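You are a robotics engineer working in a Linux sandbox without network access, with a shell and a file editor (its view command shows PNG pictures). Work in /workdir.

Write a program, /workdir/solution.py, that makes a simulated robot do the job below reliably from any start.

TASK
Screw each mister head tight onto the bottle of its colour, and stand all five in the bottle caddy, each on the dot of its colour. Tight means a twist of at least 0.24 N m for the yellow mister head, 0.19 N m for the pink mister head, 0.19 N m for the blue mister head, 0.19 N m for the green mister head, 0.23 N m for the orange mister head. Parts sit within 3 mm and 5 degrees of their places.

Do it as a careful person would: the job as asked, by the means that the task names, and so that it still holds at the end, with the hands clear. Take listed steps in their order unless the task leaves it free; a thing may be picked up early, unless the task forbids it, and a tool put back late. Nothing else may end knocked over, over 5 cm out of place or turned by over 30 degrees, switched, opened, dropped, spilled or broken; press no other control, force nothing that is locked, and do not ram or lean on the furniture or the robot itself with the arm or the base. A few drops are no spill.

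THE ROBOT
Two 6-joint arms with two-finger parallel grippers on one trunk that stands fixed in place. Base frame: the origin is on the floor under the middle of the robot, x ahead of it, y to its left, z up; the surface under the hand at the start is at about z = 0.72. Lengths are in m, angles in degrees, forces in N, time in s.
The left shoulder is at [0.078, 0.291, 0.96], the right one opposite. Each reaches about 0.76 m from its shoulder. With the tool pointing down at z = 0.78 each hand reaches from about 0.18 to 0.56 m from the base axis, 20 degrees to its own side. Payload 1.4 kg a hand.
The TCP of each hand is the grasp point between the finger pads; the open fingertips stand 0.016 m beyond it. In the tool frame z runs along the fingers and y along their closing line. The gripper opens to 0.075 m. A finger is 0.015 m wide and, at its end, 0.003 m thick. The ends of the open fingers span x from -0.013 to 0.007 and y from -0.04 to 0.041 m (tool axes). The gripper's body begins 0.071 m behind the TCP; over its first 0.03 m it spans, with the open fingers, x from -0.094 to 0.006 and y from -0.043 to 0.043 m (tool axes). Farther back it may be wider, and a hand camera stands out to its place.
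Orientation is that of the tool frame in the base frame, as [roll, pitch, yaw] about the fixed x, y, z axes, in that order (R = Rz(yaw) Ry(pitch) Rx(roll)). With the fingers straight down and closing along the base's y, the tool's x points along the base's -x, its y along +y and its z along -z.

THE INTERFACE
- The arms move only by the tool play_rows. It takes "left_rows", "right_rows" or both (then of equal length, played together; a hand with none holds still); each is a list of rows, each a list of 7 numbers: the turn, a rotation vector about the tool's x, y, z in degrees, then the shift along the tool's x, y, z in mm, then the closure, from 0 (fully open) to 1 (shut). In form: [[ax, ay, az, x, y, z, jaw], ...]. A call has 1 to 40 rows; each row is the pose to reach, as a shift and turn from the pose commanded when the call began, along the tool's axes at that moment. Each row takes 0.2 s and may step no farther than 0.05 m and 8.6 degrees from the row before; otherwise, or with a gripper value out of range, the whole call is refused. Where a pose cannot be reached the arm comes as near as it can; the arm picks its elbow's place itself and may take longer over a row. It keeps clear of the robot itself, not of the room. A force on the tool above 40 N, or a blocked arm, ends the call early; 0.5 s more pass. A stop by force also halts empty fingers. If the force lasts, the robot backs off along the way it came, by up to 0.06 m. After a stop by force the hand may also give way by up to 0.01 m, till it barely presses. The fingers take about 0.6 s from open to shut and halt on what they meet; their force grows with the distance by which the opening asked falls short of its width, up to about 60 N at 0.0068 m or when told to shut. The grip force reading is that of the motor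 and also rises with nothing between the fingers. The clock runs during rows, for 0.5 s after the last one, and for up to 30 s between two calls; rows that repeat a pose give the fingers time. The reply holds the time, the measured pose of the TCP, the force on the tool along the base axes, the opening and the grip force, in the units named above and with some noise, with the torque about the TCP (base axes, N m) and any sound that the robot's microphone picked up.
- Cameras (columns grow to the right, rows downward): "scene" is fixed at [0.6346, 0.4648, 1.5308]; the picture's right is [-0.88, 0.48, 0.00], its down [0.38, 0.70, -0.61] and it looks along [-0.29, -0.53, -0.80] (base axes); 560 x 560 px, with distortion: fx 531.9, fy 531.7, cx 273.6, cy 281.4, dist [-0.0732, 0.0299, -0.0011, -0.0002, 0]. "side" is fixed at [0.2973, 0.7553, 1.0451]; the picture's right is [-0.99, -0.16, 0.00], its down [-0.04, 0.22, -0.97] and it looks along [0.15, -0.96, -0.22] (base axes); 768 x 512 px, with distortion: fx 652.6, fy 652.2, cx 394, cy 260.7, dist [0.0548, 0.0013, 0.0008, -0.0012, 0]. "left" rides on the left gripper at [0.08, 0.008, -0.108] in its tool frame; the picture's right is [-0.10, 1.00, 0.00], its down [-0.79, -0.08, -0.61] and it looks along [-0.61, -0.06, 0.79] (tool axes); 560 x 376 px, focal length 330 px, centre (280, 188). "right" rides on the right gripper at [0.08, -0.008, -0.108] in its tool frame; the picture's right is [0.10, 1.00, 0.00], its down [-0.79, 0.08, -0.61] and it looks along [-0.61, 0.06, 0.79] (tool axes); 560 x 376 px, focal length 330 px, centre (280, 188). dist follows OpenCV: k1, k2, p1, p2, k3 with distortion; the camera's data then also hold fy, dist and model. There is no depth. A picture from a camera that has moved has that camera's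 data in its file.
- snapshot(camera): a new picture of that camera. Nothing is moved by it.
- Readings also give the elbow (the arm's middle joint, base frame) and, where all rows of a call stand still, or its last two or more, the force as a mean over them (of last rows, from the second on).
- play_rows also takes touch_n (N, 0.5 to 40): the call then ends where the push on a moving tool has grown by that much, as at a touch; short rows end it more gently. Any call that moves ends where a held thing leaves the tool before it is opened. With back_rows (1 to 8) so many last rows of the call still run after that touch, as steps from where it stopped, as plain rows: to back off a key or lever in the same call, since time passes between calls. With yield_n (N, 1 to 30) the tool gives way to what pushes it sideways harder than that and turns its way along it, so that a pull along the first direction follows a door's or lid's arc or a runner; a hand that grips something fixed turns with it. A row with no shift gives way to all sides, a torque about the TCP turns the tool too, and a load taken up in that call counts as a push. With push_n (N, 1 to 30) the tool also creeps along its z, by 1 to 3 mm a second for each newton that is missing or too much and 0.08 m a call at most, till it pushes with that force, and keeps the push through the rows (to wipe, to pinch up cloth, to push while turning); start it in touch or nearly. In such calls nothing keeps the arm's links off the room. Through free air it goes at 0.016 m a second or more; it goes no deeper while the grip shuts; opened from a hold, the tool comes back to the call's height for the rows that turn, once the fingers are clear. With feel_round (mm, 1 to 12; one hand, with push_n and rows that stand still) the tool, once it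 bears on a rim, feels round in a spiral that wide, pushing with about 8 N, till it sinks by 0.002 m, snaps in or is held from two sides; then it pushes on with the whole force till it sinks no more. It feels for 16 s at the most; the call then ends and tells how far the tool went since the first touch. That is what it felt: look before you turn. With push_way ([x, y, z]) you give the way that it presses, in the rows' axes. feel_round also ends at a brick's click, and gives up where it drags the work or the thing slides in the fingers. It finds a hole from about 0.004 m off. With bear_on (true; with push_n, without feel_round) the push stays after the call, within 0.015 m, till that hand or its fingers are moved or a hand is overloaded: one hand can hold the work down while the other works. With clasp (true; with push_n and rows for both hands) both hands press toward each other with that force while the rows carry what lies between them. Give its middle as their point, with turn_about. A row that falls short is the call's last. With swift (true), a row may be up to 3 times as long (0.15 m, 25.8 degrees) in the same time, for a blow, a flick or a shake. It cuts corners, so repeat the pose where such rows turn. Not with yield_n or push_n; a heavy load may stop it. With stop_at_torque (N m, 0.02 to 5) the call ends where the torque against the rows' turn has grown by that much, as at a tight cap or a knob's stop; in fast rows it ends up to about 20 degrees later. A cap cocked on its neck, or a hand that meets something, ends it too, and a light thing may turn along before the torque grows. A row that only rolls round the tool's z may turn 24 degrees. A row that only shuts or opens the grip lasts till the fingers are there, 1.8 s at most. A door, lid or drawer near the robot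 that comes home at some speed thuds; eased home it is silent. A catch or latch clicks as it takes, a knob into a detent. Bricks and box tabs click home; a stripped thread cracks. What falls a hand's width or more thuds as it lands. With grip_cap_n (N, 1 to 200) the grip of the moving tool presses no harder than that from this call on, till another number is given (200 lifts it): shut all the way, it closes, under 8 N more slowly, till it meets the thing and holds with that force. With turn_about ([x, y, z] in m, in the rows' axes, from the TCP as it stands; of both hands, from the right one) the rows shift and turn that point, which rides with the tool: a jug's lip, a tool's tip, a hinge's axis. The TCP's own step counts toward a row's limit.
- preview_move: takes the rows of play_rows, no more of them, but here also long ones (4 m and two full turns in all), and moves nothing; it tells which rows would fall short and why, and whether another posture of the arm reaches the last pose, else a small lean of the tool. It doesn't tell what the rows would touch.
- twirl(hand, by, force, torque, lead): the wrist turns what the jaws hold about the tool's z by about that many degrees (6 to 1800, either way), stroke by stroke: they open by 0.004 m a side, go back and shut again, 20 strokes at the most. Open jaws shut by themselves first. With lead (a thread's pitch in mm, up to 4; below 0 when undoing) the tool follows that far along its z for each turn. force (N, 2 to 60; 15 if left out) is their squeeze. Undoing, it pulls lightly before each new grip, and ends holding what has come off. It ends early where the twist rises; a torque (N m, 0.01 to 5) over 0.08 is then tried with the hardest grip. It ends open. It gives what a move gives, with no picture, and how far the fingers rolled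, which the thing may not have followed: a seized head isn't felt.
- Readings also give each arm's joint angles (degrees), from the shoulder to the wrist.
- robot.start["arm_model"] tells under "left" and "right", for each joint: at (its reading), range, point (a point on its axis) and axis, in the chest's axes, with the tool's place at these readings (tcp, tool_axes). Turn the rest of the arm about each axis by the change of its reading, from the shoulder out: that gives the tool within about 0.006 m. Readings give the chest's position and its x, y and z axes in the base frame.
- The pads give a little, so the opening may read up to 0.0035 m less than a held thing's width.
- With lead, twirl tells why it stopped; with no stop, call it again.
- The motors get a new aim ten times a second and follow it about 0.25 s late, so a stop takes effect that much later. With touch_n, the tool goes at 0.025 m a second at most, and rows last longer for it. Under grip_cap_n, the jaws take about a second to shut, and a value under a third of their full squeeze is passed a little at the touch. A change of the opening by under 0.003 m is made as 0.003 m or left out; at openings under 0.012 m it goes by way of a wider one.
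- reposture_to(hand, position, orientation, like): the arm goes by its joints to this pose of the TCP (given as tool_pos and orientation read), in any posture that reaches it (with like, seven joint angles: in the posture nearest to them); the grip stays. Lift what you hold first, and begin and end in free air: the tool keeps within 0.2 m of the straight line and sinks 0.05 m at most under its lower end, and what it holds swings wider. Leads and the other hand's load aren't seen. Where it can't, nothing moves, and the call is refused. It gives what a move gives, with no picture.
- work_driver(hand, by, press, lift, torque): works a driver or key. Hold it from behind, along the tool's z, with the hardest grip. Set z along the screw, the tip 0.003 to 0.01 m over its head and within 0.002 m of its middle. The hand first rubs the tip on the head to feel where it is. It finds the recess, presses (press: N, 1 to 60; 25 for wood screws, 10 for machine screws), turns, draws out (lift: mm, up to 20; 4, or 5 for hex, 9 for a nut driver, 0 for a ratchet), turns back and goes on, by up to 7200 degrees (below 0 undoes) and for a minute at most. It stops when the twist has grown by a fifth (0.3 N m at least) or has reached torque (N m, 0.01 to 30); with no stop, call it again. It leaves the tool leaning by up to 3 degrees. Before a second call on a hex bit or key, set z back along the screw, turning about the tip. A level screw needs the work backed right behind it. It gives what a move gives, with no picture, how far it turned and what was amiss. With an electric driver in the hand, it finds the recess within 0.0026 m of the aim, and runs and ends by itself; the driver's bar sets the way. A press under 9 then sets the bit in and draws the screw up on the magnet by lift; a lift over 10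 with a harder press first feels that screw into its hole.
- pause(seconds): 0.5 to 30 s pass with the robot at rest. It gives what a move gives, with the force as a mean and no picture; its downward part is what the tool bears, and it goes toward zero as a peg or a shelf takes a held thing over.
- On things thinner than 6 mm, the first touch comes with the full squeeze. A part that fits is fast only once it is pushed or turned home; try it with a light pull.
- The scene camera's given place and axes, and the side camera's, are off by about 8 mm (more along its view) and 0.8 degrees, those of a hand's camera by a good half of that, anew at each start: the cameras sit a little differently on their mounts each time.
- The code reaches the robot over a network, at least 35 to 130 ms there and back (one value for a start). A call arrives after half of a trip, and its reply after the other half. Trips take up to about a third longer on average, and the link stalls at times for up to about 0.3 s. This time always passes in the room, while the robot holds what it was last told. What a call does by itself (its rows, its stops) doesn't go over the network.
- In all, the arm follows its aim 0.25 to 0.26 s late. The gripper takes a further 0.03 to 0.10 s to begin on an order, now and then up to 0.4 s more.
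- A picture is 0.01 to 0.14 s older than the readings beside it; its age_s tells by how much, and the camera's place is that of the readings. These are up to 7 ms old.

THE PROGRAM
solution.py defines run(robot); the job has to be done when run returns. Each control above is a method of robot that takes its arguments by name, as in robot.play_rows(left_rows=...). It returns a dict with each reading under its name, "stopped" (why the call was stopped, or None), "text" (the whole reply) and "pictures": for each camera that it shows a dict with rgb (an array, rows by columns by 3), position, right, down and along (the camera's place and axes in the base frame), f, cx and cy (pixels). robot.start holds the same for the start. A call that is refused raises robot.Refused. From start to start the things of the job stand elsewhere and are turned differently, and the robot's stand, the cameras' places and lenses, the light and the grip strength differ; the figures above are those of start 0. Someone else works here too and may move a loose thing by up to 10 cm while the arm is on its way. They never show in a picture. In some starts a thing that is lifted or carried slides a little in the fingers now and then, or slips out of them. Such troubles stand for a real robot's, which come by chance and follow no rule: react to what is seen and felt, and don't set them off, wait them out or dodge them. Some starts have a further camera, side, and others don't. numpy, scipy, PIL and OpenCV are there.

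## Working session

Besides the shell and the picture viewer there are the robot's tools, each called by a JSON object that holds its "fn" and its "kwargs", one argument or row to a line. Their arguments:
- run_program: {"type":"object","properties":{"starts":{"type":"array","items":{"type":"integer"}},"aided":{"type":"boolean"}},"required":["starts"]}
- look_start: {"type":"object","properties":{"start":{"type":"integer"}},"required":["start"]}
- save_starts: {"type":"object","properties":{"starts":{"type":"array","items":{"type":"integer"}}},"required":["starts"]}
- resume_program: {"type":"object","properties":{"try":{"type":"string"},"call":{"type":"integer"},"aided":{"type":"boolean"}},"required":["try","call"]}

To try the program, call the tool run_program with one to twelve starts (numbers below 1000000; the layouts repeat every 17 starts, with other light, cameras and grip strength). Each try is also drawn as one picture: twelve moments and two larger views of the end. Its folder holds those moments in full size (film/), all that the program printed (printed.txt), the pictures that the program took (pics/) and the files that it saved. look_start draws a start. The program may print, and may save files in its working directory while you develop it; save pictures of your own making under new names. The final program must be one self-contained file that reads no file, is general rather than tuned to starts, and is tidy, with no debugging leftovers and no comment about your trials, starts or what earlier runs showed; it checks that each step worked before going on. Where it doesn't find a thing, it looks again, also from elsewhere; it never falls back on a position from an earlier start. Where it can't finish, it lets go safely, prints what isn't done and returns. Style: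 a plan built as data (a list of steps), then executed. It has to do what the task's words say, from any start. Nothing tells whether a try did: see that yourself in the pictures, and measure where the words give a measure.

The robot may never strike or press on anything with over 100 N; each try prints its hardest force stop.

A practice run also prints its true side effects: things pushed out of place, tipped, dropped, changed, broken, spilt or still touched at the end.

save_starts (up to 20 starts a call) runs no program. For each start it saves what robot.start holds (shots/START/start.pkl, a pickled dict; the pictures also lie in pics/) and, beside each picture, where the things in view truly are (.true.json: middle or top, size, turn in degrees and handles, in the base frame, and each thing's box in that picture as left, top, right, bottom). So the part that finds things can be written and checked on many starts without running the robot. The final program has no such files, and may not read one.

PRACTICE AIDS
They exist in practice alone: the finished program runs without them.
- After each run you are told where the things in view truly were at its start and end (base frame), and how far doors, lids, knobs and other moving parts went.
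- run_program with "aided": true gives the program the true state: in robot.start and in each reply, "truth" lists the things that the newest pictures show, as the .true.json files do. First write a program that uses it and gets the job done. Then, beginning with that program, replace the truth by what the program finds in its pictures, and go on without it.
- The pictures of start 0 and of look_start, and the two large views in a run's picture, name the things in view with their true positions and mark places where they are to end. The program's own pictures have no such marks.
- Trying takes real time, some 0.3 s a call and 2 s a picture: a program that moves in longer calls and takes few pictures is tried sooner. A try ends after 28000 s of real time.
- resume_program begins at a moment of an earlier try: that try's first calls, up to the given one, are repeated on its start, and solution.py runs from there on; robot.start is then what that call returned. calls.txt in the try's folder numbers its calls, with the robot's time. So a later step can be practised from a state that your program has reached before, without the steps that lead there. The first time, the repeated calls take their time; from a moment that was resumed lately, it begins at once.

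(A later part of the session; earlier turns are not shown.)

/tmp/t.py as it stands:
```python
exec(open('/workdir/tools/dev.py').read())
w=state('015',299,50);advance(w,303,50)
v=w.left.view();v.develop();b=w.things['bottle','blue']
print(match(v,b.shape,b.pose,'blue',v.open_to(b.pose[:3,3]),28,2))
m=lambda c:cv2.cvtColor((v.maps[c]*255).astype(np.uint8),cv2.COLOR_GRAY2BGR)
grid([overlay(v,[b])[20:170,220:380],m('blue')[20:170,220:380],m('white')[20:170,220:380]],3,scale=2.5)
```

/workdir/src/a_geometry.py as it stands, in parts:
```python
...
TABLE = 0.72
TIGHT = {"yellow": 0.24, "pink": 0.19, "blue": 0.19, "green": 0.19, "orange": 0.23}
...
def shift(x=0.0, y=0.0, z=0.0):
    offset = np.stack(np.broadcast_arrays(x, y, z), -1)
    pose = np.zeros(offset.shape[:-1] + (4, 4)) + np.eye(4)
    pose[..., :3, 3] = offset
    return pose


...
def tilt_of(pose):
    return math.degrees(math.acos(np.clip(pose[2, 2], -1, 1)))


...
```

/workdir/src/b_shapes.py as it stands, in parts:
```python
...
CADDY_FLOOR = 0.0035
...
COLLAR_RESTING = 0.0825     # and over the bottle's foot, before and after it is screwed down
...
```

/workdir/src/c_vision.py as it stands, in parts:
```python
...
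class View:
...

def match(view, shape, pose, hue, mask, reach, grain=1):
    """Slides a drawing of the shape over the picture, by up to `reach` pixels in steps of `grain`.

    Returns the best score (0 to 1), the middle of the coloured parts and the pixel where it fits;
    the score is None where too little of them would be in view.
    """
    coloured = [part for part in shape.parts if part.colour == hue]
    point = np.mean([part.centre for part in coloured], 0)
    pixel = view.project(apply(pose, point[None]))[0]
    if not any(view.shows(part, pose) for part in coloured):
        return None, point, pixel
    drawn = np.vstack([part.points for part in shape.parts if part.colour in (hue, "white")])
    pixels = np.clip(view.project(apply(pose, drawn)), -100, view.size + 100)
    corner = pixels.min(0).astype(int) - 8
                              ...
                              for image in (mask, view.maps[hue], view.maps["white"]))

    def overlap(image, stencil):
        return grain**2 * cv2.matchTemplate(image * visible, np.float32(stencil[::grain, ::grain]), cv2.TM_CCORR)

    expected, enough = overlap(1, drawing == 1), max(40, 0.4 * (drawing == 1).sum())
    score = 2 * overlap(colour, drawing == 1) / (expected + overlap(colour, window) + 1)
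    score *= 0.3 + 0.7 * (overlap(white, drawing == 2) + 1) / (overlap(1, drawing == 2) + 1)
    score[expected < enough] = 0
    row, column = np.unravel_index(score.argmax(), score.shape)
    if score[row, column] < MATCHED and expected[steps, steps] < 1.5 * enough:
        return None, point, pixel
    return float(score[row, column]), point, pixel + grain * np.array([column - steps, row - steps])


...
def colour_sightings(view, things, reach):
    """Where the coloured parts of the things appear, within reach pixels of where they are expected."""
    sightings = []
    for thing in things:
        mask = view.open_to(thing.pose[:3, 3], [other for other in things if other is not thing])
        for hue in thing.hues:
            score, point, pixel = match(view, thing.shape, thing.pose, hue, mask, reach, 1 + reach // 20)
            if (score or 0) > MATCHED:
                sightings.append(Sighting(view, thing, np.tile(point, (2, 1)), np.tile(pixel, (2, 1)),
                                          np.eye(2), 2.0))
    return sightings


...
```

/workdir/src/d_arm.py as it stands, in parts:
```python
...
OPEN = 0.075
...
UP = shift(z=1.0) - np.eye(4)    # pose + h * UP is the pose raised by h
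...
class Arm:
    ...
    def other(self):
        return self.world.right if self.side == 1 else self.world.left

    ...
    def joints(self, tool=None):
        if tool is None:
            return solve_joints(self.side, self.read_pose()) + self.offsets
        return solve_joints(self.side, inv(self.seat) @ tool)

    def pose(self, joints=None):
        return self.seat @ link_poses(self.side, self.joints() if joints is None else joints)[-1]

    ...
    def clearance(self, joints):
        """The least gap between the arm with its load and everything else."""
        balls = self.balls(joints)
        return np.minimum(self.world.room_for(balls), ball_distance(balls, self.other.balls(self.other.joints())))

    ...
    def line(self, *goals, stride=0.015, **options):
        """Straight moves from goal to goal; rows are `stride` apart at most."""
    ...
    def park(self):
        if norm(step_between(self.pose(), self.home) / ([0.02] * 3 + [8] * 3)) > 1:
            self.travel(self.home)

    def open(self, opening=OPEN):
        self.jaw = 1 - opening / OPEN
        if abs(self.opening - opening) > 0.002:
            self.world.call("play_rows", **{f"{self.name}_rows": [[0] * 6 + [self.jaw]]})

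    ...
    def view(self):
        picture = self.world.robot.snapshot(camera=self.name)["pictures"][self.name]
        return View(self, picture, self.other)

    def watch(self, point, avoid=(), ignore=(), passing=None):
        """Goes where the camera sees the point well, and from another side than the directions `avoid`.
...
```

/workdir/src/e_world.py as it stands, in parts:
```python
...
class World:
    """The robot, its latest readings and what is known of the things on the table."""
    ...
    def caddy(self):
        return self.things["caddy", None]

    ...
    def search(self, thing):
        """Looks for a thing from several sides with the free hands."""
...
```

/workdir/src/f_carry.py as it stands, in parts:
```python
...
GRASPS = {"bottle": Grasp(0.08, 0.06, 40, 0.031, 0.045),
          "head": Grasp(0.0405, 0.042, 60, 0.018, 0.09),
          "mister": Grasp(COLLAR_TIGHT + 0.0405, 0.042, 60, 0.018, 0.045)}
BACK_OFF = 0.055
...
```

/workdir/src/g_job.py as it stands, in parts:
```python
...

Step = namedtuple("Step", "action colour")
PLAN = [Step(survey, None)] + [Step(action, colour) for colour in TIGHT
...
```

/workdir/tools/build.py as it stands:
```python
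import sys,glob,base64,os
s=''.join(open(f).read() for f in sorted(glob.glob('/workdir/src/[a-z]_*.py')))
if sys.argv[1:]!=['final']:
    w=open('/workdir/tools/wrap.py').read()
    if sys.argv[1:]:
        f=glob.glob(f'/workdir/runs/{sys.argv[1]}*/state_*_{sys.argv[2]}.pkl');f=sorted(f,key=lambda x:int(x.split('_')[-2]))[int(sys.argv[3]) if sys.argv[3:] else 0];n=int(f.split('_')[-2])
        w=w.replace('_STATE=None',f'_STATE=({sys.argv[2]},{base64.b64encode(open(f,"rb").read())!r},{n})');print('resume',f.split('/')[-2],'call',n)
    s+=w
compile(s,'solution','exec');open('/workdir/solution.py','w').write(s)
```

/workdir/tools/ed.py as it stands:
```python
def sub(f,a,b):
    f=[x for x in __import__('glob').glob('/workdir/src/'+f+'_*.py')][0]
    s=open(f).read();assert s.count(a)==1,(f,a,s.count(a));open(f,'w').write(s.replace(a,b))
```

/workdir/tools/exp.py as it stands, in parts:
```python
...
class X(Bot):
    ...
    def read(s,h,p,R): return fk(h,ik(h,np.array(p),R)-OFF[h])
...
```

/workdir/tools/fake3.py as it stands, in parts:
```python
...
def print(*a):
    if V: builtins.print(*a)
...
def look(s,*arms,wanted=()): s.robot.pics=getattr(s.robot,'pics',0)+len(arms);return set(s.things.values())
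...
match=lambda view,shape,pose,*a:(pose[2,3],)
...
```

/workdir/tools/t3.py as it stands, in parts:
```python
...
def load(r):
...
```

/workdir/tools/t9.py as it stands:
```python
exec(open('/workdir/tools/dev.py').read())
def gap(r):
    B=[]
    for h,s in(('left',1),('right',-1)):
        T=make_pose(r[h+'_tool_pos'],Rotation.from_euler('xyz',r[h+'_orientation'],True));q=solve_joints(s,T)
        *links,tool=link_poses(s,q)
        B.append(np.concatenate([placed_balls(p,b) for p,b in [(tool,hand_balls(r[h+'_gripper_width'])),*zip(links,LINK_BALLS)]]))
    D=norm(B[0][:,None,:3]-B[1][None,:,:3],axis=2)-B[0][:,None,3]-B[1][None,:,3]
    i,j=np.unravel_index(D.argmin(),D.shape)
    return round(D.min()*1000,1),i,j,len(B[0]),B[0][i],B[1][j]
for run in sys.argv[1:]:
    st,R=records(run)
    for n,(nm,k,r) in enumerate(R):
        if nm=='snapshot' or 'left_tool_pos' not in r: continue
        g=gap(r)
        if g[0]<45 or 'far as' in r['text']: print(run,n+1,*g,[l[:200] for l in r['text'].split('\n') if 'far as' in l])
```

View /workdir/out/b.png

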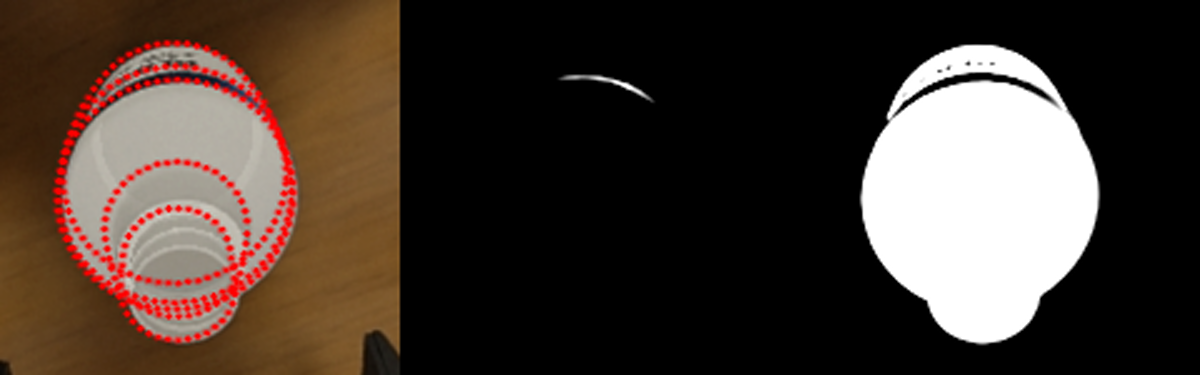

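View /workdir/out/a.png

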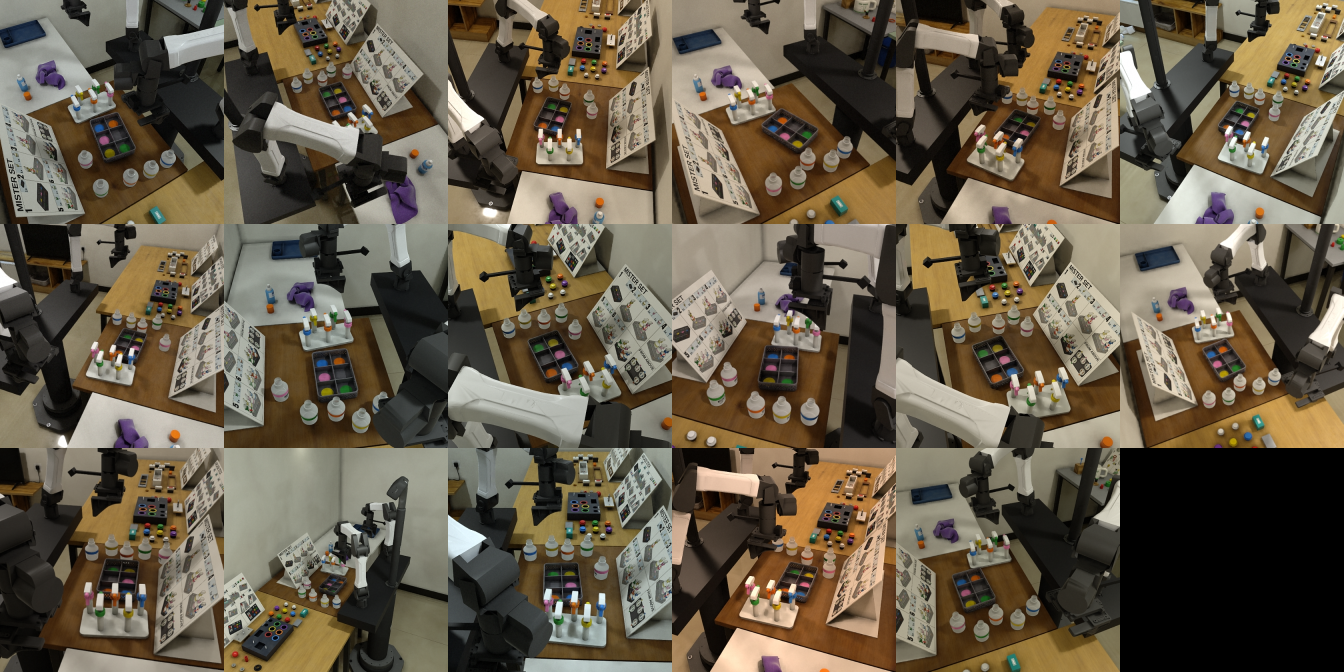

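```bash
cd /workdir; cat > /tmp/e.py <<'EOF'
exec(open('/workdir/tools/ed.py').read())
sub('c','''def match(view, shape, pose, hue, mask, reach, grain=1):
    """Slides a drawing of the shape over the picture, by up to `reach` pixels in steps of `grain`.

    Returns the best score (0 to 1), the middle of the coloured parts and the pixel where it fits;
    the score is None where too little of them would be in view.
    """''','''def match(view, shape, pose, hue, mask, reach, grain=1, known=False):
    """Slides a drawing of the shape over the picture, by up to `reach` pixels in steps of `grain`.

    Returns the best score (0 to 1), the middle of the coloured parts and the pixel where it fits;
    the score is None where too little of them would be in view. A thing that is known to be about
    there may be told by its white silhouette when its colour is seen edge-on.
    """''')
sub('c','''    score[expected < enough] = 0
''','''    if known and (drawing == 1).sum() < 0.08 * (drawing == 2).sum():
        inside, around = (overlap(white, stencil) / (overlap(1, stencil) + 1)
                          for stencil in (drawing == 2, (window > 0) & (drawing == 0)))
        score = np.maximum(score, inside - around)
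    score[expected < enough] = 0
''')
sub('c','''mask, reach, 1 + reach // 20)''','''mask, reach, 1 + reach // 20, known=True)''')
s=open('/workdir/src/g_job.py').read()
i=s.index('Step = namedtuple')
s=s[:i]+'''def inspect(world, _):
    """Looks over the caddy from both sides and clears the hands away."""
    for arm in world.arms:
        arm.other.park()
        arm.open()
        arm.watch(world.caddy.pose[:3, 3] + [0, 0, 0.05], ignore=list(world.things.values()))
        world.look(arm)
    for arm in world.arms:
        arm.park()


Step = namedtuple("Step", "action colour")
PLAN = [Step(survey, None)] + [Step(action, colour) for colour in TIGHT
                               for action in (bring_bottle, seat_head, start_thread, tighten, stand_in_caddy)]
ATTEMPTS = 6


def get_clear(world):
    """After a trouble: empty hands open and back off, and a low load is lifted straight up."""
    for arm in sorted(world.arms, key=lambda arm: bool(arm.load)):
        if not arm.load:
            arm.open(min(OPEN, max(arm.opening + 0.015, 0.042)) if arm.jaw == 1 else arm.opening)
            if arm.clearance(arm.joints()) < 0.008:
                arm.line(arm.pose() @ shift(z=-BACK_OFF), stride=0.01)
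        elif arm.clearance(arm.joints()) < 0.004 and tilt_of(arm.load.pose) < 15:
            floor = TABLE + (COLLAR_RESTING if arm.load.kind == "head" else CADDY_FLOOR)
            arm.line(arm.pose() + max(0, floor + GRASPS[arm.load.kind].lift - arm.load.pose[2, 3]) * UP, stride=0.01)


def run(robot):
    world, troubles, index = World(robot), Counter(), 0
    while index < len(PLAN):
        action, colour = PLAN[index]
        try:
            if troubles[colour] and PLAN[index - 1].colour != colour:
                get_clear(world)
            action(world, colour)
            index += 1
        except Trouble as trouble:
            print(f"{action.__name__.replace('_', ' ')}: {trouble}")
            troubles[colour] += 1
            if troubles[colour] == ATTEMPTS:
                return
            index = [step.colour for step in PLAN].index(colour)
    for arm in world.arms:
        arm.park()
'''
open('/workdir/src/g_job.py','w').write(s)
EOF
python /tmp/e.py; sed -i "s/28,2))/28,2,True))/" /tmp/t.py; python /tmp/t.py; timeout 300 python tools/fake3.py 1 && python tools/build.py
```

```text
(0.9527539014816284, array([-0.    ,  0.    ,  0.0402]), array([291.3553,  96.3537]))
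1 calls 324 rows 2587 pics 110 cpu 25 
     bL0/0:0.0 hR0/0:0.1 mR*0/0:0.0 mL0/0:0.0 
     bL20/0:0.1 hR0/0:0.1 mR*0/0:0.0 mL10/0:0.1 
     bL0/0:0.0 hR15/0:0.2 mR*0/0:0.0 mR*0/0:0.1 
     bL0/0:0.0 hR0/0:0.1 mR*0/0:0.0 mL0/0:0.0 
     bL0/0:0.0 hR0/0:0.1 mR*0/0:0.0 mR*0/0:0.0
```

{"fn": "run_program", "kwargs": {
  "starts": [103,104,105,106,107,108],
  "aided": true
}}

```text
start 103: the program ran to its end; ended at 940 s after 568 calls; force stops 0; side effects: none; picture: runs/016_start103/film.png
truly, at the start (base frame, m): bottle caddy middle [0.438, 0.045, 0.74], turned -89.0 degrees; yellow mister bottle middle [0.342, 0.258, 0.766], turned -99.0 degrees; pink mister bottle middle [0.57, 0.211, 0.766], turned -99.0 degrees; blue mister bottle middle [0.263, 0.213, 0.766], turned -67.0 degrees; green mister bottle middle [0.487, 0.258, 0.766], turned -99.0 degrees; orange mister bottle middle [0.414, 0.208, 0.766], turned -81.0 degrees; yellow mister head middle [0.487, -0.189, 0.794], turned -79.0 degrees; pink mister head middle [0.354, -0.168, 0.794], turned 101.0 degrees; blue mister head middle [0.519, -0.135, 0.794], turned 101.0 degrees; green mister head middle [0.404, -0.205, 0.794], turned -79.0 degrees; orange mister head middle [0.437, -0.151, 0.794], turned 101.0 degrees; battery pack middle [0.418, 0.407, 0.736], turned -90.0 degrees; battery cover middle [0.414, 0.498, 0.727], turned -90.0 degrees; blue arcade button middle [0.483, 0.445, 0.734], turned -90.0 degrees; red arcade button middle [0.483, 0.509, 0.734], turned -90.0 degrees; screen cloth middle [0.501, -0.467, 0.741], its own corners [[0.494, -0.351, 0.721], [0.483, -0.453, 0.721], [0.431, -0.604, 0.721], [0.548, -0.413, 0.747]], 26% lying open
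truly, at the end (base frame, m): bottle caddy middle [0.438, 0.045, 0.74], turned -89.0 degrees; yellow mister bottle middle [0.471, 0.113, 0.77], turned -120.0 degrees; pink mister bottle middle [0.473, 0.045, 0.77], turned -162.0 degrees; blue mister bottle middle [0.472, -0.023, 0.77], turned 3.0 degrees; green mister bottle middle [0.402, 0.114, 0.77], turned 51.0 degrees; orange mister bottle middle [0.407, -0.022, 0.77], turned -125.0 degrees; yellow mister head middle [0.477, 0.124, 0.795], turned -120.0 degrees; pink mister head middle [0.484, 0.039, 0.795], turned 150.0 degrees; blue mister head middle [0.483, -0.029, 0.795], turned 150.0 degrees; green mister head middle [0.39, 0.117, 0.795], turned -15.0 degrees; orange mister head middle [0.398, -0.013, 0.795], turned -45.0 degrees; battery pack middle [0.418, 0.407, 0.736], turned -90.0 degrees; battery cover middle [0.414, 0.498, 0.727], turned -90.0 degrees; blue arcade button middle [0.483, 0.445, 0.734], turned -90.0 degrees; screen cloth middle [0.501, -0.467, 0.741], its own corners [[0.494, -0.351, 0.721], [0.483, -0.453, 0.721], [0.431, -0.604, 0.721], [0.548, -0.413, 0.747]], 26% lying open; red arcade button middle [0.483, 0.509, 0.734], turned -90.0 degrees

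start 104: the program ran to its end; ended at 951 s after 557 calls; force stops 0; side effects: mi orange head is still touched; picture: runs/016_start104/film.png
truly, at the start (base frame, m): bottle caddy middle [0.381, 0.044, 0.74], turned -99.0 degrees; yellow mister bottle middle [0.342, 0.258, 0.766], turned -99.0 degrees; pink mister bottle middle [0.574, 0.098, 0.766], turned -96.0 degrees; blue mister bottle middle [0.257, 0.232, 0.766], turned -72.0 degrees; green mister bottle middle [0.548, 0.183, 0.766], turned -69.0 degrees; orange mister bottle middle [0.413, 0.207, 0.766], turned -90.0 degrees; yellow mister head middle [0.495, -0.178, 0.794], turned -80.0 degrees; pink mister head middle [0.363, -0.153, 0.794], turned 100.0 degrees; blue mister head middle [0.528, -0.125, 0.794], turned 100.0 degrees; green mister head middle [0.412, -0.192, 0.794], turned -80.0 degrees; orange mister head middle [0.446, -0.139, 0.794], turned 100.0 degrees; drip stand middle [0.449, -0.162, 0.768], turned -80.0 degrees; screen cloth middle [0.501, -0.467, 0.741], its own corners [[0.494, -0.351, 0.721], [0.483, -0.453, 0.721], [0.431, -0.604, 0.721], [0.548, -0.413, 0.747]], 26% lying open; battery pack middle [0.418, 0.407, 0.736], turned -90.0 degrees; white arcade button middle [0.513, 0.385, 0.734], turned -90.0 degrees; orange cap middle [0.653, -0.375, 0.737], turned -90.0 degrees
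truly, at the end (base frame, m): bottle caddy middle [0.381, 0.044, 0.74], turned -99.0 degrees; yellow mister bottle middle [0.426, 0.106, 0.77], turned 31.0 degrees; pink mister bottle middle [0.415, 0.039, 0.77], turned -163.0 degrees; blue mister bottle middle [0.404, -0.028, 0.77], turned -63.0 degrees; green mister bottle middle [0.358, 0.117, 0.77], turned 136.0 degrees; orange mister bottle middle [0.247, -0.402, 0.906], turned -129.0 degrees; yellow mister head middle [0.433, 0.117, 0.795], turned -120.0 degrees; pink mister head middle [0.426, 0.033, 0.795], turned 150.0 degrees; blue mister head middle [0.413, -0.037, 0.795], turned 135.0 degrees; green mister head middle [0.345, 0.12, 0.795], turned -15.0 degrees; orange mister head middle [0.26, -0.402, 0.933], turned 180.0 degrees; drip stand middle [0.449, -0.162, 0.768], turned -80.0 degrees; screen cloth middle [0.501, -0.467, 0.741], its own corners [[0.494, -0.351, 0.721], [0.483, -0.453, 0.721], [0.431, -0.604, 0.721], [0.548, -0.413, 0.747]], 26% lying open

start 105: the program ran to its end; ended at 461 s after 253 calls; force stops 0; side effects: mi pink head is still touched; picture: runs/016_start105/film.png
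truly, at the start (base frame, m): bottle caddy middle [0.39, 0.032, 0.74], turned -68.0 degrees; yellow mister bottle middle [0.342, 0.258, 0.766], turned -99.0 degrees; pink mister bottle middle [0.574, 0.24, 0.766], turned -67.0 degrees; blue mister bottle middle [0.258, 0.233, 0.766], turned -89.0 degrees; green mister bottle middle [0.487, 0.258, 0.766], turned -99.0 degrees; orange mister bottle middle [0.414, 0.208, 0.766], turned -81.0 degrees; yellow mister head middle [0.521, -0.203, 0.794], turned -94.0 degrees; pink mister head middle [0.398, -0.148, 0.794], turned 86.0 degrees; blue mister head middle [0.566, -0.159, 0.794], turned 86.0 degrees; green mister head middle [0.437, -0.197, 0.794], turned -94.0 degrees; orange mister head middle [0.482, -0.153, 0.794], turned 86.0 degrees; battery pack middle [0.418, 0.407, 0.736], turned -90.0 degrees; battery cover middle [0.414, 0.498, 0.727], turned -90.0 degrees; screen cloth middle [0.501, -0.467, 0.741], its own corners [[0.494, -0.351, 0.721], [0.483, -0.453, 0.721], [0.431, -0.604, 0.721], [0.548, -0.413, 0.747]], 26% lying open; blue arcade button middle [0.483, 0.445, 0.734], turned -90.0 degrees; red arcade button middle [0.483, 0.509, 0.734], turned -90.0 degrees
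truly, at the end (base frame, m): bottle caddy middle [0.39, 0.032, 0.74], turned -68.0 degrees; yellow mister bottle middle [0.397, 0.108, 0.77], turned -93.0 degrees; pink mister bottle middle [0.258, -0.394, 0.902], turned -148.0 degrees; blue mister bottle middle [0.258, 0.233, 0.766], turned -89.0 degrees; green mister bottle middle [0.487, 0.258, 0.766], turned -99.0 degrees; orange mister bottle middle [0.414, 0.208, 0.766], turned -81.0 degrees; yellow mister head middle [0.404, 0.119, 0.795], turned -120.0 degrees; pink mister head middle [0.243, -0.394, 0.927], turned 0.0 degrees; blue mister head middle [0.566, -0.159, 0.794], turned 86.0 degrees; green mister head middle [0.437, -0.197, 0.794], turned -94.0 degrees; orange mister head middle [0.482, -0.153, 0.794], turned 86.0 degrees; drip stand middle [0.481, -0.177, 0.768], turned -94.0 degrees; screen cloth middle [0.501, -0.467, 0.741], its own corners [[0.494, -0.351, 0.721], [0.483, -0.453, 0.721], [0.431, -0.604, 0.721], [0.548, -0.413, 0.747]], 26% lying open

start 106: the program ran to its end; ended at 1236 s after 778 calls; force stops 0; side effects: mi orange head is still touched; picture: runs/016_start106/film.png
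truly, at the start (base frame, m): bottle caddy middle [0.395, 0.04, 0.74], turned -98.0 degrees; yellow mister bottle middle [0.342, 0.258, 0.766], turned -99.0 degrees; pink mister bottle middle [0.561, 0.144, 0.766], turned -100.0 degrees; blue mister bottle middle [0.263, 0.247, 0.766], turned -75.0 degrees; green mister bottle middle [0.494, 0.237, 0.766], turned -117.0 degrees; orange mister bottle middle [0.414, 0.208, 0.766], turned -81.0 degrees; yellow mister head middle [0.407, -0.195, 0.794], turned -97.0 degrees; pink mister head middle [0.288, -0.133, 0.794], turned 83.0 degrees; blue mister head middle [0.455, -0.154, 0.794], turned 83.0 degrees; green mister head middle [0.324, -0.184, 0.794], turned -97.0 degrees; orange mister head middle [0.371, -0.143, 0.794], turned 83.0 degrees; drip stand middle [0.368, -0.167, 0.768], turned -97.0 degrees; battery pack middle [0.418, 0.407, 0.736], turned -90.0 degrees; white arcade button middle [0.513, 0.385, 0.734], turned -90.0 degrees; mister leaflet middle [0.722, 0.02, 0.853], turned -86.0 degrees
truly, at the end (base frame, m): bottle caddy middle [0.395, 0.039, 0.74], turned -98.0 degrees; yellow mister bottle middle [0.437, 0.103, 0.77], turned -27.0 degrees; pink mister bottle middle [0.428, 0.034, 0.77], turned 171.0 degrees; blue mister bottle middle [0.42, -0.033, 0.77], turned -64.0 degrees; green mister bottle middle [0.372, 0.112, 0.77], turned -71.0 degrees; orange mister bottle middle [0.35, -0.029, 0.775], turned -49.0 degrees; yellow mister head middle [0.44, 0.115, 0.795], turned -105.0 degrees; pink mister head middle [0.439, 0.028, 0.795], turned 150.0 degrees; blue mister head middle [0.426, -0.044, 0.795], turned 120.0 degrees; green mister head middle [0.365, 0.101, 0.795], turned 60.0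 degrees; orange mister head middle [0.338, -0.026, 0.8], turned -15.0 degrees; drip stand middle [0.368, -0.167, 0.768], turned -97.0 degrees; battery pack middle [0.418, 0.407, 0.736], turned -90.0 degrees; mister leaflet middle [0.722, 0.02, 0.853], turned -86.0 degrees; white arcade button middle [0.513, 0.385, 0.734], turned -90.0 degrees; white arcade button middle [0.578, 0.385, 0.734], turned -90.0 degrees

start 107: the program ran to its end; ended at 1002 s after 601 calls; force stops 0; side effects: none; picture: runs/016_start107/film.png
truly, at the start (base frame, m): bottle caddy middle [0.375, 0.046, 0.74], turned -92.0 degrees; yellow mister bottle middle [0.34, 0.253, 0.766], turned -94.0 degrees; pink mister bottle middle [0.525, 0.153, 0.766], turned -87.0 degrees; blue mister bottle middle [0.26, 0.233, 0.766], turned -71.0 degrees; green mister bottle middle [0.508, 0.259, 0.766], turned -113.0 degrees; orange mister bottle middle [0.413, 0.235, 0.766], turned -86.0 degrees; yellow mister head middle [0.529, -0.17, 0.794], turned -87.0 degrees; pink mister head middle [0.4, -0.13, 0.794], turned 93.0 degrees; blue mister head middle [0.568, -0.121, 0.794], turned 93.0 degrees; green mister head middle [0.445, -0.175, 0.794], turned -87.0 degrees; orange mister head middle [0.484, -0.126, 0.794], turned 93.0 degrees; battery cover middle [0.414, 0.498, 0.727], turned -90.0 degrees; battery pack middle [0.418, 0.407, 0.736], turned -90.0 degrees; screen cloth middle [0.501, -0.467, 0.741], its own corners [[0.494, -0.351, 0.721], [0.483, -0.453, 0.721], [0.431, -0.604, 0.721], [0.548, -0.413, 0.747]], 26% lying open; blue arcade button middle [0.483, 0.445, 0.734], turned -90.0 degrees; red arcade button middle [0.483, 0.509, 0.734], turned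 -90.0 degrees
truly, at the end (base frame, m): bottle caddy middle [0.375, 0.046, 0.74], turned -92.0 degrees; yellow mister bottle middle [0.411, 0.112, 0.77], turned -130.0 degrees; pink mister bottle middle [0.407, 0.046, 0.77], turned -139.0 degrees; blue mister bottle middle [0.406, -0.023, 0.77], turned -47.0 degrees; green mister bottle middle [0.343, 0.114, 0.77], turned -136.0 degrees; orange mister bottle middle [0.338, -0.02, 0.77], turned -144.0 degrees; yellow mister head middle [0.417, 0.123, 0.795], turned -120.0 degrees; pink mister head middle [0.418, 0.04, 0.795], turned 150.0 degrees; blue mister head middle [0.415, -0.032, 0.795], turned 136.0 degrees; green mister head middle [0.33, 0.117, 0.795], turned -15.0 degrees; orange mister head middle [0.344, -0.031, 0.795], turned 120.0 degrees; battery pack middle [0.418, 0.407, 0.736], turned -90.0 degrees; battery cover middle [0.414, 0.498, 0.727], turned -90.0 degrees; blue arcade button middle [0.483, 0.445, 0.734], turned -90.0 degrees; screen cloth middle [0.501, -0.467, 0.741], its own corners [[0.494, -0.351, 0.721], [0.483, -0.453, 0.721], [0.431, -0.604, 0.721], [0.548, -0.413, 0.747]], 26% lying open; red arcade button middle [0.483, 0.509, 0.734], turned -90.0 degrees

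start 108: the program ran to its end; ended at 456 s after 259 calls; force stops 0; side effects: mi pink head is still touched; picture: runs/016_start108/film.png
truly, at the start (base frame, m): bottle caddy middle [0.479, 0.045, 0.74], turned -94.0 degrees; yellow mister bottle middle [0.442, 0.233, 0.766], turned -87.0 degrees; pink mister bottle middle [0.657, 0.097, 0.766], turned -101.0 degrees; blue mister bottle middle [0.354, 0.24, 0.766], turned -89.0 degrees; green mister bottle middle [0.591, 0.269, 0.766], turned -92.0 degrees; orange mister bottle middle [0.515, 0.204, 0.766], turned -91.0 degrees; yellow mister head middle [0.484, -0.168, 0.794], turned -86.0 degrees; pink mister head middle [0.355, -0.13, 0.794], turned 94.0 degrees; blue mister head middle [0.523, -0.119, 0.794], turned 94.0 degrees; green mister head middle [0.4, -0.174, 0.794], turned -86.0 degrees; orange mister head middle [0.439, -0.124, 0.794], turned 94.0 degrees; battery cover middle [0.514, 0.498, 0.727], turned -90.0 degrees; battery pack middle [0.518, 0.407, 0.736], turned -90.0 degrees; blue arcade button middle [0.583, 0.445, 0.734], turned -90.0 degrees; red arcade button middle [0.583, 0.509, 0.734], turned -90.0 degrees; screen cloth middle [0.601, -0.467, 0.741], its own corners [[0.594, -0.351, 0.721], [0.583, -0.453, 0.721], [0.531, -0.604, 0.721], [0.648, -0.413, 0.747]], 26% lying open
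truly, at the end (base frame, m): bottle caddy middle [0.479, 0.045, 0.74], turned -94.0 degrees; yellow mister bottle middle [0.519, 0.11, 0.77], turned 29.0 degrees; pink mister bottle middle [0.253, -0.398, 0.899], turned -177.0 degrees; blue mister bottle middle [0.354, 0.24, 0.766], turned -89.0 degrees; green mister bottle middle [0.591, 0.269, 0.766], turned -92.0 degrees; orange mister bottle middle [0.515, 0.204, 0.766], turned -91.0 degrees; yellow mister head middle [0.531, 0.107, 0.795], turned 165.0 degrees; pink mister head middle [0.239, -0.399, 0.925], turned -1.0 degrees; blue mister head middle [0.523, -0.119, 0.794], turned 94.0 degrees; green mister head middle [0.4, -0.174, 0.794], turned -86.0 degrees; orange mister head middle [0.439, -0.124, 0.794], turned 94.0 degrees; drip stand middle [0.44, -0.148, 0.768], turned -86.0 degrees; battery pack middle [0.518, 0.407, 0.736], turned -90.0 degrees; screen cloth middle [0.601, -0.467, 0.741], its own corners [[0.594, -0.351, 0.721], [0.583, -0.453, 0.721], [0.531, -0.604, 0.721], [0.648, -0.413, 0.747]], 26% lying open; mister leaflet middle [0.821, -0.007, 0.853], turned -93.0 degrees
```

```bash
cd /workdir; cat > tools/sum.py <<'EOF'
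# sum.py RUN : short summary of each try
import sys,glob,re
for d in sorted(glob.glob(f'/workdir/runs/{sys.argv[1]}*')):
    L=open(d+'/out.txt').read().split('\n');print('=====',d.split('/')[-1])
    step=''
    for l in L:
        if '##' in l: step=' '.join(l.split()[2:5])
        elif re.match(r'\d+ [a-zA-Z]',l) and 'survey 11' not in l and 'survey err' not in l or 'UNSEEN' in l or 'sound' in l or 'heard' in l or 'Error' in l or ('stopped' in l and 'torque grew' not in l): print(f'[{step}]',l[:170])
    print('  strokes',[round(float(l.split()[2])) for l in L if ' stroke ' in l],'off',[round(1000*float(l.split()[3]),1) for l in L if 'off dot' in l],'lift',[tuple(round(float(x),1) for x in l.split()[3:5]) for l in L if 'lift check' in l])
EOF
python tools/sum.py 016
```

```text
===== 016_start103
[25 stand_in_caddy orange] 568 calls 568 real 771 cpu 105
  strokes [356, 367, 358, 365, 364, 361] off [0.5, 0.4, 1.1, 2.0, 0.9] lift [(0.8, 0.4), (0.5, 0.1), (0.6, 0.2), (0.5, 0.1), (0.7, 0.2)]
===== 016_start104
[23 start_thread orange] 506 start thread: the thread of the orange head has not caught
[21 bring_bottle orange] 510    grasp l or-b UNSEEN | or-h* UNSEEN
[21 bring_bottle orange] 513    search l or-b UNSEEN | or-h* UNSEEN
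[21 bring_bottle orange] 515    search l or-b UNSEEN | or-h* UNSEEN
[21 bring_bottle orange] 517    search l -c d[-1.8 4.4 -0. ] e[-0.7 2.5 -0. ] | or-b UNSEEN | or-h* UNSEEN
[21 bring_bottle orange] 517 bring bottle: the orange bottle was not found
[21 bring_bottle orange] 520    grasp l -c d[1.1 -4. -0. ] e[0.4 -1.5 -0. ] | or-b UNSEEN | or-h* UNSEEN
[21 bring_bottle orange] 523    search l or-b UNSEEN | or-h* UNSEEN
[21 bring_bottle orange] 525    search l or-b UNSEEN | or-h* UNSEEN
[21 bring_bottle orange] 527    search l -c d[-3. 3.5 -0. ] e[-1.3 1.9 -0. ] | or-b UNSEEN | or-h* UNSEEN
[21 bring_bottle orange] 527 bring bottle: the orange bottle was not found
[21 bring_bottle orange] 530    grasp l -c d[1.9 -3.9 -0. ] e[0.6 -2. -0. ] | or-b UNSEEN | or-h* UNSEEN
[21 bring_bottle orange] 533    search l or-b UNSEEN | or-h* UNSEEN
[21 bring_bottle orange] 535    search l or-b UNSEEN | or-h* UNSEEN
[21 bring_bottle orange] 537    search l -c d[-3.2 3. -0. ] e[-1.3 1.2 -0. ] | or-b UNSEEN | or-h* UNSEEN
[21 bring_bottle orange] 537 bring bottle: the orange bottle was not found
[21 bring_bottle orange] 540    grasp l or-b UNSEEN | or-h* UNSEEN
[21 bring_bottle orange] 543    search l or-b UNSEEN | or-h* UNSEEN | bl-m d[-0.2 -3.1 -3.5] tilt 0.0 e[0.4 -4.6 -4.2] e[1.4 -2.3 -5. ] T0
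[21 bring_bottle orange] 545    search l or-b UNSEEN | or-h* UNSEEN | bl-m d[3.7 1.5 0. ] tilt 0.0 e[4.2 -3.1 -4.2] e[3.5 -2.7 -5. ] T0
[21 bring_bottle orange] 547    search l -c d[0.5 5.7 -0. ] e[-0.2 4. -0. ] | or-b UNSEEN | or-h* UNSEEN
[21 bring_bottle orange] 547 bring bottle: the orange bottle was not found
[21 bring_bottle orange] 550    grasp l -c d[-0.9 -4. -0. ] e[-1.1 0.1 -0. ] | or-b UNSEEN | or-h* UNSEEN | pi-m d[2.5 -0.4 -3.5] tilt 0.0 e[1.7 1.5 -4.2] e[2.5 9.2 -5. ] T0 | bl-m d[-2.2 4.1 0. 
[21 bring_bottle orange] 553    search l or-b UNSEEN | or-h* UNSEEN
[21 bring_bottle orange] 555    search l or-b UNSEEN | or-h* UNSEEN | pi-m d[4.7 -2.5 0. ] tilt 0.0 e[6.3 -1.1 -4.2] e[7.1 7.5 -5. ] T0 | bl-m d[4.7 -2.9 0. ] tilt 0.0 e[6.7 -1.9 -4.2] e[6. -1.6 
[21 bring_bottle orange] 557    search l -c d[-2.9 3.2 -0. ] e[-0.9 2.5 -0. ] | or-b UNSEEN | or-h* UNSEEN
[21 bring_bottle orange] 557 bring bottle: the orange bottle was not found
[21 bring_bottle orange] 557 calls 557 real 816 cpu 116
  strokes [361, 364, 359, 380, 370] off [1.2, 0.8, 0.6, 0.6] lift [(0.6, 0.3), (0.7, 0.3), (0.5, 0.3), (0.5, 0.2), (0.4, 0.4)]
===== 016_start105
[8 start_thread pink] 197 start thread: the thread of the pink head has not caught
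[6 bring_bottle pink] 201    grasp l pi-b UNSEEN | pi-h* UNSEEN
[6 bring_bottle pink] 204    search l -c d[4.2 -3.1 -0. ] e[5.8 -3.7 -0. ] | pi-b UNSEEN | pi-h* UNSEEN
[6 bring_bottle pink] 206    search l -c d[-5.3 2.5 -0. ] e[0.5 -1.2 -0. ] | pi-b UNSEEN | pi-h* UNSEEN
[6 bring_bottle pink] 209    search l pi-b UNSEEN | pi-h* UNSEEN
[6 bring_bottle pink] 209 bring bottle: the pink bottle was not found
[6 bring_bottle pink] 212    grasp l -c d[3.3 2.7 -0. ] e[3.1 1.5 -0. ] | pi-b UNSEEN | pi-h* UNSEEN
[6 bring_bottle pink] 215    search l -c d[4.1 -4.9 -0. ] e[7.2 -3.4 -0. ] | pi-b UNSEEN | pi-h* UNSEEN
[6 bring_bottle pink] 217    search l -c d[-6.5 2.4 -0. ] e[0.8 -1. -0. ] | pi-b UNSEEN | pi-h* UNSEEN
[6 bring_bottle pink] 220    search l pi-b UNSEEN | pi-h* UNSEEN
[6 bring_bottle pink] 220 bring bottle: the pink bottle was not found
[6 bring_bottle pink] 223    grasp l -c d[3.2 2.7 -0. ] e[2.6 1.7 -0. ] | pi-b UNSEEN | pi-h* UNSEEN
[6 bring_bottle pink] 226    search l -c d[3.6 -4.7 -0. ] e[6.3 -3. -0. ] | pi-b UNSEEN | pi-h* UNSEEN
[6 bring_bottle pink] 228    search l -c d[-5.8 1.7 -0. ] e[0.5 -1.3 -0. ] | pi-b UNSEEN | pi-h* UNSEEN
[6 bring_bottle pink] 231    search l pi-b UNSEEN | pi-h* UNSEEN
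[6 bring_bottle pink] 231 bring bottle: the pink bottle was not found
[6 bring_bottle pink] 234    grasp l pi-b UNSEEN | pi-h* UNSEEN
[6 bring_bottle pink] 237    search l pi-b UNSEEN | pi-h* UNSEEN
[6 bring_bottle pink] 239    search l -c d[-4.8 0.2 -0. ] e[0.7 -1.2 -0. ] | pi-b UNSEEN | pi-h* UNSEEN
[6 bring_bottle pink] 242    search l pi-b UNSEEN | pi-h* UNSEEN
[6 bring_bottle pink] 242 bring bottle: the pink bottle was not found
[6 bring_bottle pink] 245    grasp l pi-b UNSEEN | pi-h* UNSEEN
[6 bring_bottle pink] 248    search l -c d[4.9 -3.3 -0. ] e[7.5 -3.4 -0. ] | pi-b UNSEEN | pi-h* UNSEEN
[6 bring_bottle pink] 250    search l -c d[-6.9 2.4 -0. ] e[0.6 -1.1 -0. ] | pi-b UNSEEN | pi-h* UNSEEN
[6 bring_bottle pink] 253    search l pi-b UNSEEN | pi-h* UNSEEN
[6 bring_bottle pink] 253 bring bottle: the pink bottle was not found
[6 bring_bottle pink] 253 calls 253 real 399 cpu 74
  strokes [357] off [0.8] lift [(0.7, 0.2), (0.4, 0.2)]
===== 016_start106
[15 stand_in_caddy blue] 357 stand in caddy: the blue mister stands 2.2 mm off its dot
[25 stand_in_caddy orange] 608    line_up rl -c UNSEEN | or-m* d[-0.3 -0.2 -0.2] tilt 0.2 e[-0.8 1.4 0.2] e[-0.7 1.8 -0.6] T0
[25 stand_in_caddy orange] 614    line_up rl -c UNSEEN | or-m* d[-0.1 -0.9 -1. ] tilt 0.3 e[-0.8 -0.1 -0.9] e[-0.9 0.4 -1.6] T0
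[25 stand_in_caddy orange] 621    line_up rl -c UNSEEN | or-m* d[-0.3 1.2 0.8] tilt 0.2 e[-0.6 0.6 -0.6] e[-0.4 1. -0.5] T0
[25 stand_in_caddy orange] 626    line_up rl -c UNSEEN | or-m* d[0.2 -0.9 -0.2] tilt 0.2 e[-0.5 -0. -0.4] e[-0.5 0.5 -1.1] T0
[25 stand_in_caddy orange] 627 stand in caddy: the left arm found the other one in its way
[25 stand_in_caddy orange] 637    line_up rl -c UNSEEN | or-m* d[-1.5 0.9 0.5] tilt 0.3 e[-0.4 0.9 0. ] e[0.2 0. -0.7] T0
[25 stand_in_caddy orange] 648 stand in caddy: the caddy has been moved
[25 stand_in_caddy orange] 655    line_up rl -c UNSEEN | or-m* d[0.3 1.6 -0.7] tilt 0.4 e[-1.1 0.8 -0.9] e[-1. 1. -0.8] T0
[25 stand_in_caddy orange] 676    line_up rl -c UNSEEN | or-m* d[-2.2 0.8 -0.4] tilt 0.3 e[-1.3 -0.2 -0.6] e[-2.2 0.1 -1.5] T0
[25 stand_in_caddy orange] 683    line_up rl -c UNSEEN | or-m* d[0.3 1.4 0.5] tilt 0.4 e[-0.9 0.9 0.1] e[-1. 1.2 -0.7] T1
[25 stand_in_caddy orange] 688    line_up rl -c UNSEEN | or-m* d[0. -0.2 -0.5] tilt 0.2 e[-0.5 -0. -0.9] e[-0.5 0.4 -0.6] T0
[25 stand_in_caddy orange] 695    line_up rl -c UNSEEN | or-m* d[-0.4 -0.7 0.4] tilt 0.0 e[-1. -0.1 -0.4] e[-0.9 0.3 -1.2] T0
[25 stand_in_caddy orange] 697 stand in caddy: the orange mister could not be lined up with the caddy
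[25 stand_in_caddy orange] 713    line_up rl -c UNSEEN | or-m* d[-1.1 0.9 -0.3] tilt 0.3 e[-0.8 0.8 -0.4] e[-0.3 0.8 -1.2] T0
[25 stand_in_caddy orange] 718 stand in caddy: the caddy has been moved
[25 stand_in_caddy orange] 728    line_up rl -c UNSEEN | or-m* d[0.1 2.5 -0.2] tilt 0.2 e[-1.2 0.3 -0.9] e[-1.1 1.6 -0.7] T0
[25 stand_in_caddy orange] 740    line_up rl -c UNSEEN | or-m* d[-0.7 -0.4 -0.2] tilt 0.3 e[-0.5 0.2 -0.8] e[-1.3 0.7 -0.6] T0
[25 stand_in_caddy orange] 745    line_up rl -c UNSEEN | or-m* d[-0.5 0.6 -0.5] tilt 0.2 e[-0.7 0.8 -0.5] e[-1.6 1.1 -0.4] T0
[25 stand_in_caddy orange] 751    line_up rl -c UNSEEN | or-m* d[0.2 -0. 0.4] tilt 0.1 e[-0.9 -0.8 -0.2] e[-0.9 0.7 -0.9] T0
[25 stand_in_caddy orange] 752 stand in caddy: the left arm found the other one in its way
[25 stand_in_caddy orange] 762    line_up rl -c UNSEEN | or-m* d[-2.1 1.3 0.1] tilt 0.6 e[-0.5 0.1 -0.4] e[0.1 0.4 -0.1] T1
[25 stand_in_caddy orange] 778 stand in caddy: the caddy has been moved
[25 stand_in_caddy orange] 778 calls 778 real 1053 cpu 147
  strokes [360, 364, 360, 364, 357, 366, 360] off [1.1, 0.6, 2.2, 0.9, 1.7] lift [(0.6, 0.2), (0.5, 0.2), (0.6, 0.1), (0.6, 0.1), (0.6, 0.2)]
===== 016_start107
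[12 seat_head blue] 323    seat_head rl bl-h* UNSEEN | gr-h d[-1.8 4.4 0. ] tilt 0.6 e[-2.2 3.8 1.3] T0
[22 seat_head orange] 519    line_up rl or-b UNSEEN | or-h* d[0.2 2. 1.9] tilt 0.6 e[0.4 -0.1 -0.3] T1 | pi-m d[5.8 -8.6 0. ] tilt 0.0 e[3.9 -3.7 -4.2] e[3.6 -3.2 -5. ] T0
[25 stand_in_caddy orange] 601 calls 601 real 841 cpu 113
  strokes [356, 358, 369, 358, 364, 373, 358, 362] off [0.8, 1.7, 1.0, 1.7, 1.2] lift [(0.6, 0.4), (0.7, 0.2), (0.5, 0.2), (0.4, 0.2), (0.4, 0.1)]
===== 016_start108
[8 start_thread pink] 203 start thread: the thread of the pink head has not caught
[6 bring_bottle pink] 207    grasp l pi-b UNSEEN | pi-h* UNSEEN
[6 bring_bottle pink] 210    search l -c d[3.8 1.4 -0. ] e[4.2 1.6 -0. ] | pi-b UNSEEN | pi-h* UNSEEN
[6 bring_bottle pink] 212    search l pi-b UNSEEN | pi-h* UNSEEN
[6 bring_bottle pink] 215    search l pi-b UNSEEN | pi-h* UNSEEN
[6 bring_bottle pink] 215 bring bottle: the pink bottle was not found
[6 bring_bottle pink] 218    grasp l pi-b UNSEEN | pi-h* UNSEEN
[6 bring_bottle pink] 221    search l -c d[4.7 0.6 -0. ] e[5.3 1.4 -0. ] | pi-b UNSEEN | pi-h* UNSEEN
[6 bring_bottle pink] 223    search l pi-b UNSEEN | pi-h* UNSEEN
[6 bring_bottle pink] 226    search l pi-b UNSEEN | pi-h* UNSEEN
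[6 bring_bottle pink] 226 bring bottle: the pink bottle was not found
[6 bring_bottle pink] 229    grasp l pi-b UNSEEN | pi-h* UNSEEN
[6 bring_bottle pink] 232    search l pi-b UNSEEN | pi-h* UNSEEN
[6 bring_bottle pink] 234    search l pi-b UNSEEN | pi-h* UNSEEN | or-h d[-3.8 -3. 0.1] tilt 0.2 e[-1.8 -1.1 1. ] T0
[6 bring_bottle pink] 237    search l pi-b UNSEEN | pi-h* UNSEEN | or-h d[3.9 3.6 0. ] tilt 0.2 e[1.6 2.5 1. ] T0
[6 bring_bottle pink] 237 bring bottle: the pink bottle was not found
[6 bring_bottle pink] 240    grasp l pi-b UNSEEN | pi-h* UNSEEN
[6 bring_bottle pink] 243    search l -c d[4.6 0.5 -0. ] e[5.1 1.6 -0. ] | pi-b UNSEEN | pi-h* UNSEEN
[6 bring_bottle pink] 245    search l pi-b UNSEEN | pi-h* UNSEEN
[6 bring_bottle pink] 248    search l -c d[-4.3 -0. -0. ] e[0.7 1.5 -0. ] | pi-b UNSEEN | pi-h* UNSEEN | or-h d[3.1 3.4 -0. ] tilt 0.3 e[1.8 3.4 1.1] T0
[6 bring_bottle pink] 248 bring bottle: the pink bottle was not found
[6 bring_bottle pink] 251    grasp l pi-b UNSEEN | pi-h* UNSEEN
[6 bring_bottle pink] 254    search l pi-b UNSEEN | pi-h* UNSEEN
[6 bring_bottle pink] 256    search l -c d[-3.1 -3. -0. ] e[1.1 -1.4 -0. ] | pi-b UNSEEN | pi-h* UNSEEN | or-h d[-4.2 -4.4 0.2] tilt 0.4 e[-1.9 -1. 1.4] T0
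[6 bring_bottle pink] 259    search l pi-b UNSEEN | pi-h* UNSEEN | or-h d[4.4 3.6 -0.1] tilt 0.2 e[2.2 2.6 1.2] T0
[6 bring_bottle pink] 259 bring bottle: the pink bottle was not found
[6 bring_bottle pink] 259 calls 259 real 433 cpu 75
  strokes [359] off [1.5] lift [(0.6, 0.5), (0.0, 0.3)]
```

```bash
cd /workdir; cat > tools/sum.py <<'EOF'
# sum.py RUN : short summary of each try
import sys,glob,re,collections
import numpy as np
for d in sorted(glob.glob(f'/workdir/runs/{sys.argv[1]}*')):
    L=open(d+'/out.txt').read().split('\n');print('=====',d.split('/')[-1],L[-2])
    step='';n=0;un=collections.Counter()
    for l in L[:-2]:
        o=None
        if '##' in l: step=' '.join(l.split()[2:5]);continue
        if re.match(r'\d+ [a-zA-Z]',l) and 'survey 11' not in l and 'survey err' not in l or 'sound' in l or 'heard' in l or 'Error' in l or ('stopped' in l and 'torque grew' not in l): o=l[:130]
        for s in l.split('|'):
            m=re.search(r'(\S+) UNSEEN',s)
            if m: un[m[1]]+=1
            m=re.search(r'(\S+) d\[([^\]]*)\]',s)
            if m and np.linalg.norm([float(x) for x in re.findall(r'-?\d+\.?\d*',m[2])])>(6 if '*' in m[1] else 11): o=(o or l.split()[0])+' JUMP '+' '.join(s.split())[:130]
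        if o:
            n+=1
            if n<=int(sys.argv[2] if sys.argv[2:] else 6): print(f'[{step}]',o)
    print('  strokes',*[round(float(l.split()[2])) for l in L if ' stroke ' in l],'off',*[round(1000*float(l.split()[3]),1) for l in L if 'off dot' in l],'lift',*['/'.join(f'{float(x):.1f}' for x in l.split()[3:5]) for l in L if 'lift check' in l],dict(un) or '',f'+{n}')
EOF
python tools/sum.py 016 30 | grep -E "JUMP|====" | cut -c1-220; timeout 100 python tools/t9.py 016_start106 | grep "would meet" | cut -c1-110
```

```text
===== 016_start103 568 calls 568 real 771 cpu 105
===== 016_start104 557 calls 557 real 816 cpu 116
===== 016_start105 253 calls 253 real 399 cpu 74
===== 016_start106 778 calls 778 real 1053 cpu 147
[1 bring_bottle yellow] 36 JUMP 36 grasp l ye-b d[49.9 24.3 -0. ] tilt 0.0 e[-0.1 1.3 -0.2] T0
[25 stand_in_caddy orange] 648 JUMP 648 line_up rl -c d[-1.4 -11.4 0. ] e[-1.6 -11.8 -0. ]
[25 stand_in_caddy orange] 718 JUMP 718 line_up rl -c d[-1.6 -13.1 0. ] e[-1.9 -12.8 -0. ]
[25 stand_in_caddy orange] 732 JUMP 732 line_up rl -c d[3.4 11.3 0. ] e[1.5 -1.5 -0. ]
[25 stand_in_caddy orange] 772 JUMP 772 line_up rl -c d[-2. -11.5 -0. ] e[-1.9 -12.2 -0. ]
===== 016_start107 601 calls 601 real 841 cpu 113
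[12 seat_head blue] 309 JUMP pi-m d[ 7. -12.3 0. ] tilt 0.0 e[2.5 -2.4 -4.2] e[2.7 -0.8 -5. ] T0
===== 016_start108 259 calls 259 real 433 cpu 75
[7 seat_head pink] 179 JUMP pi-h* d[0.9 -1.1 -6.3] tilt 1.2 e[1.4 -1.6 -0.6] T4
016_start106 63 94.5 31 52 53 [0.2798 0.2189 1.0508 0.014 ] [0.261  0.0794 1.1042 0.042 ] ["left hand out of r
016_start106 172 90.3 31 52 53 [0.2816 0.2184 1.0494 0.014 ] [0.2607 0.0837 1.1026 0.042 ] ["left hand out of 
016_start106 263 104.3 0 31 53 [0.2138 0.1928 0.9719 0.01  ] [0.2439 0.0743 1.0111 0.014 ] ["left hand out of 
016_start106 553 98.5 31 52 53 [0.2802 0.2242 1.0495 0.014 ] [0.2565 0.0826 1.1067 0.042 ] ["left hand out of 
016_start106 627 16.1 31 50 53 [0.2841 0.0584 1.0548 0.014 ] [0.3381 0.0282 1.0918 0.042 ] ['left hand out of 
016_start106 752 16.7 31 50 53 [0.2837 0.0568 1.056  0.014 ] [0.3388 0.0261 1.0922 0.042 ] ['left hand out of 
```

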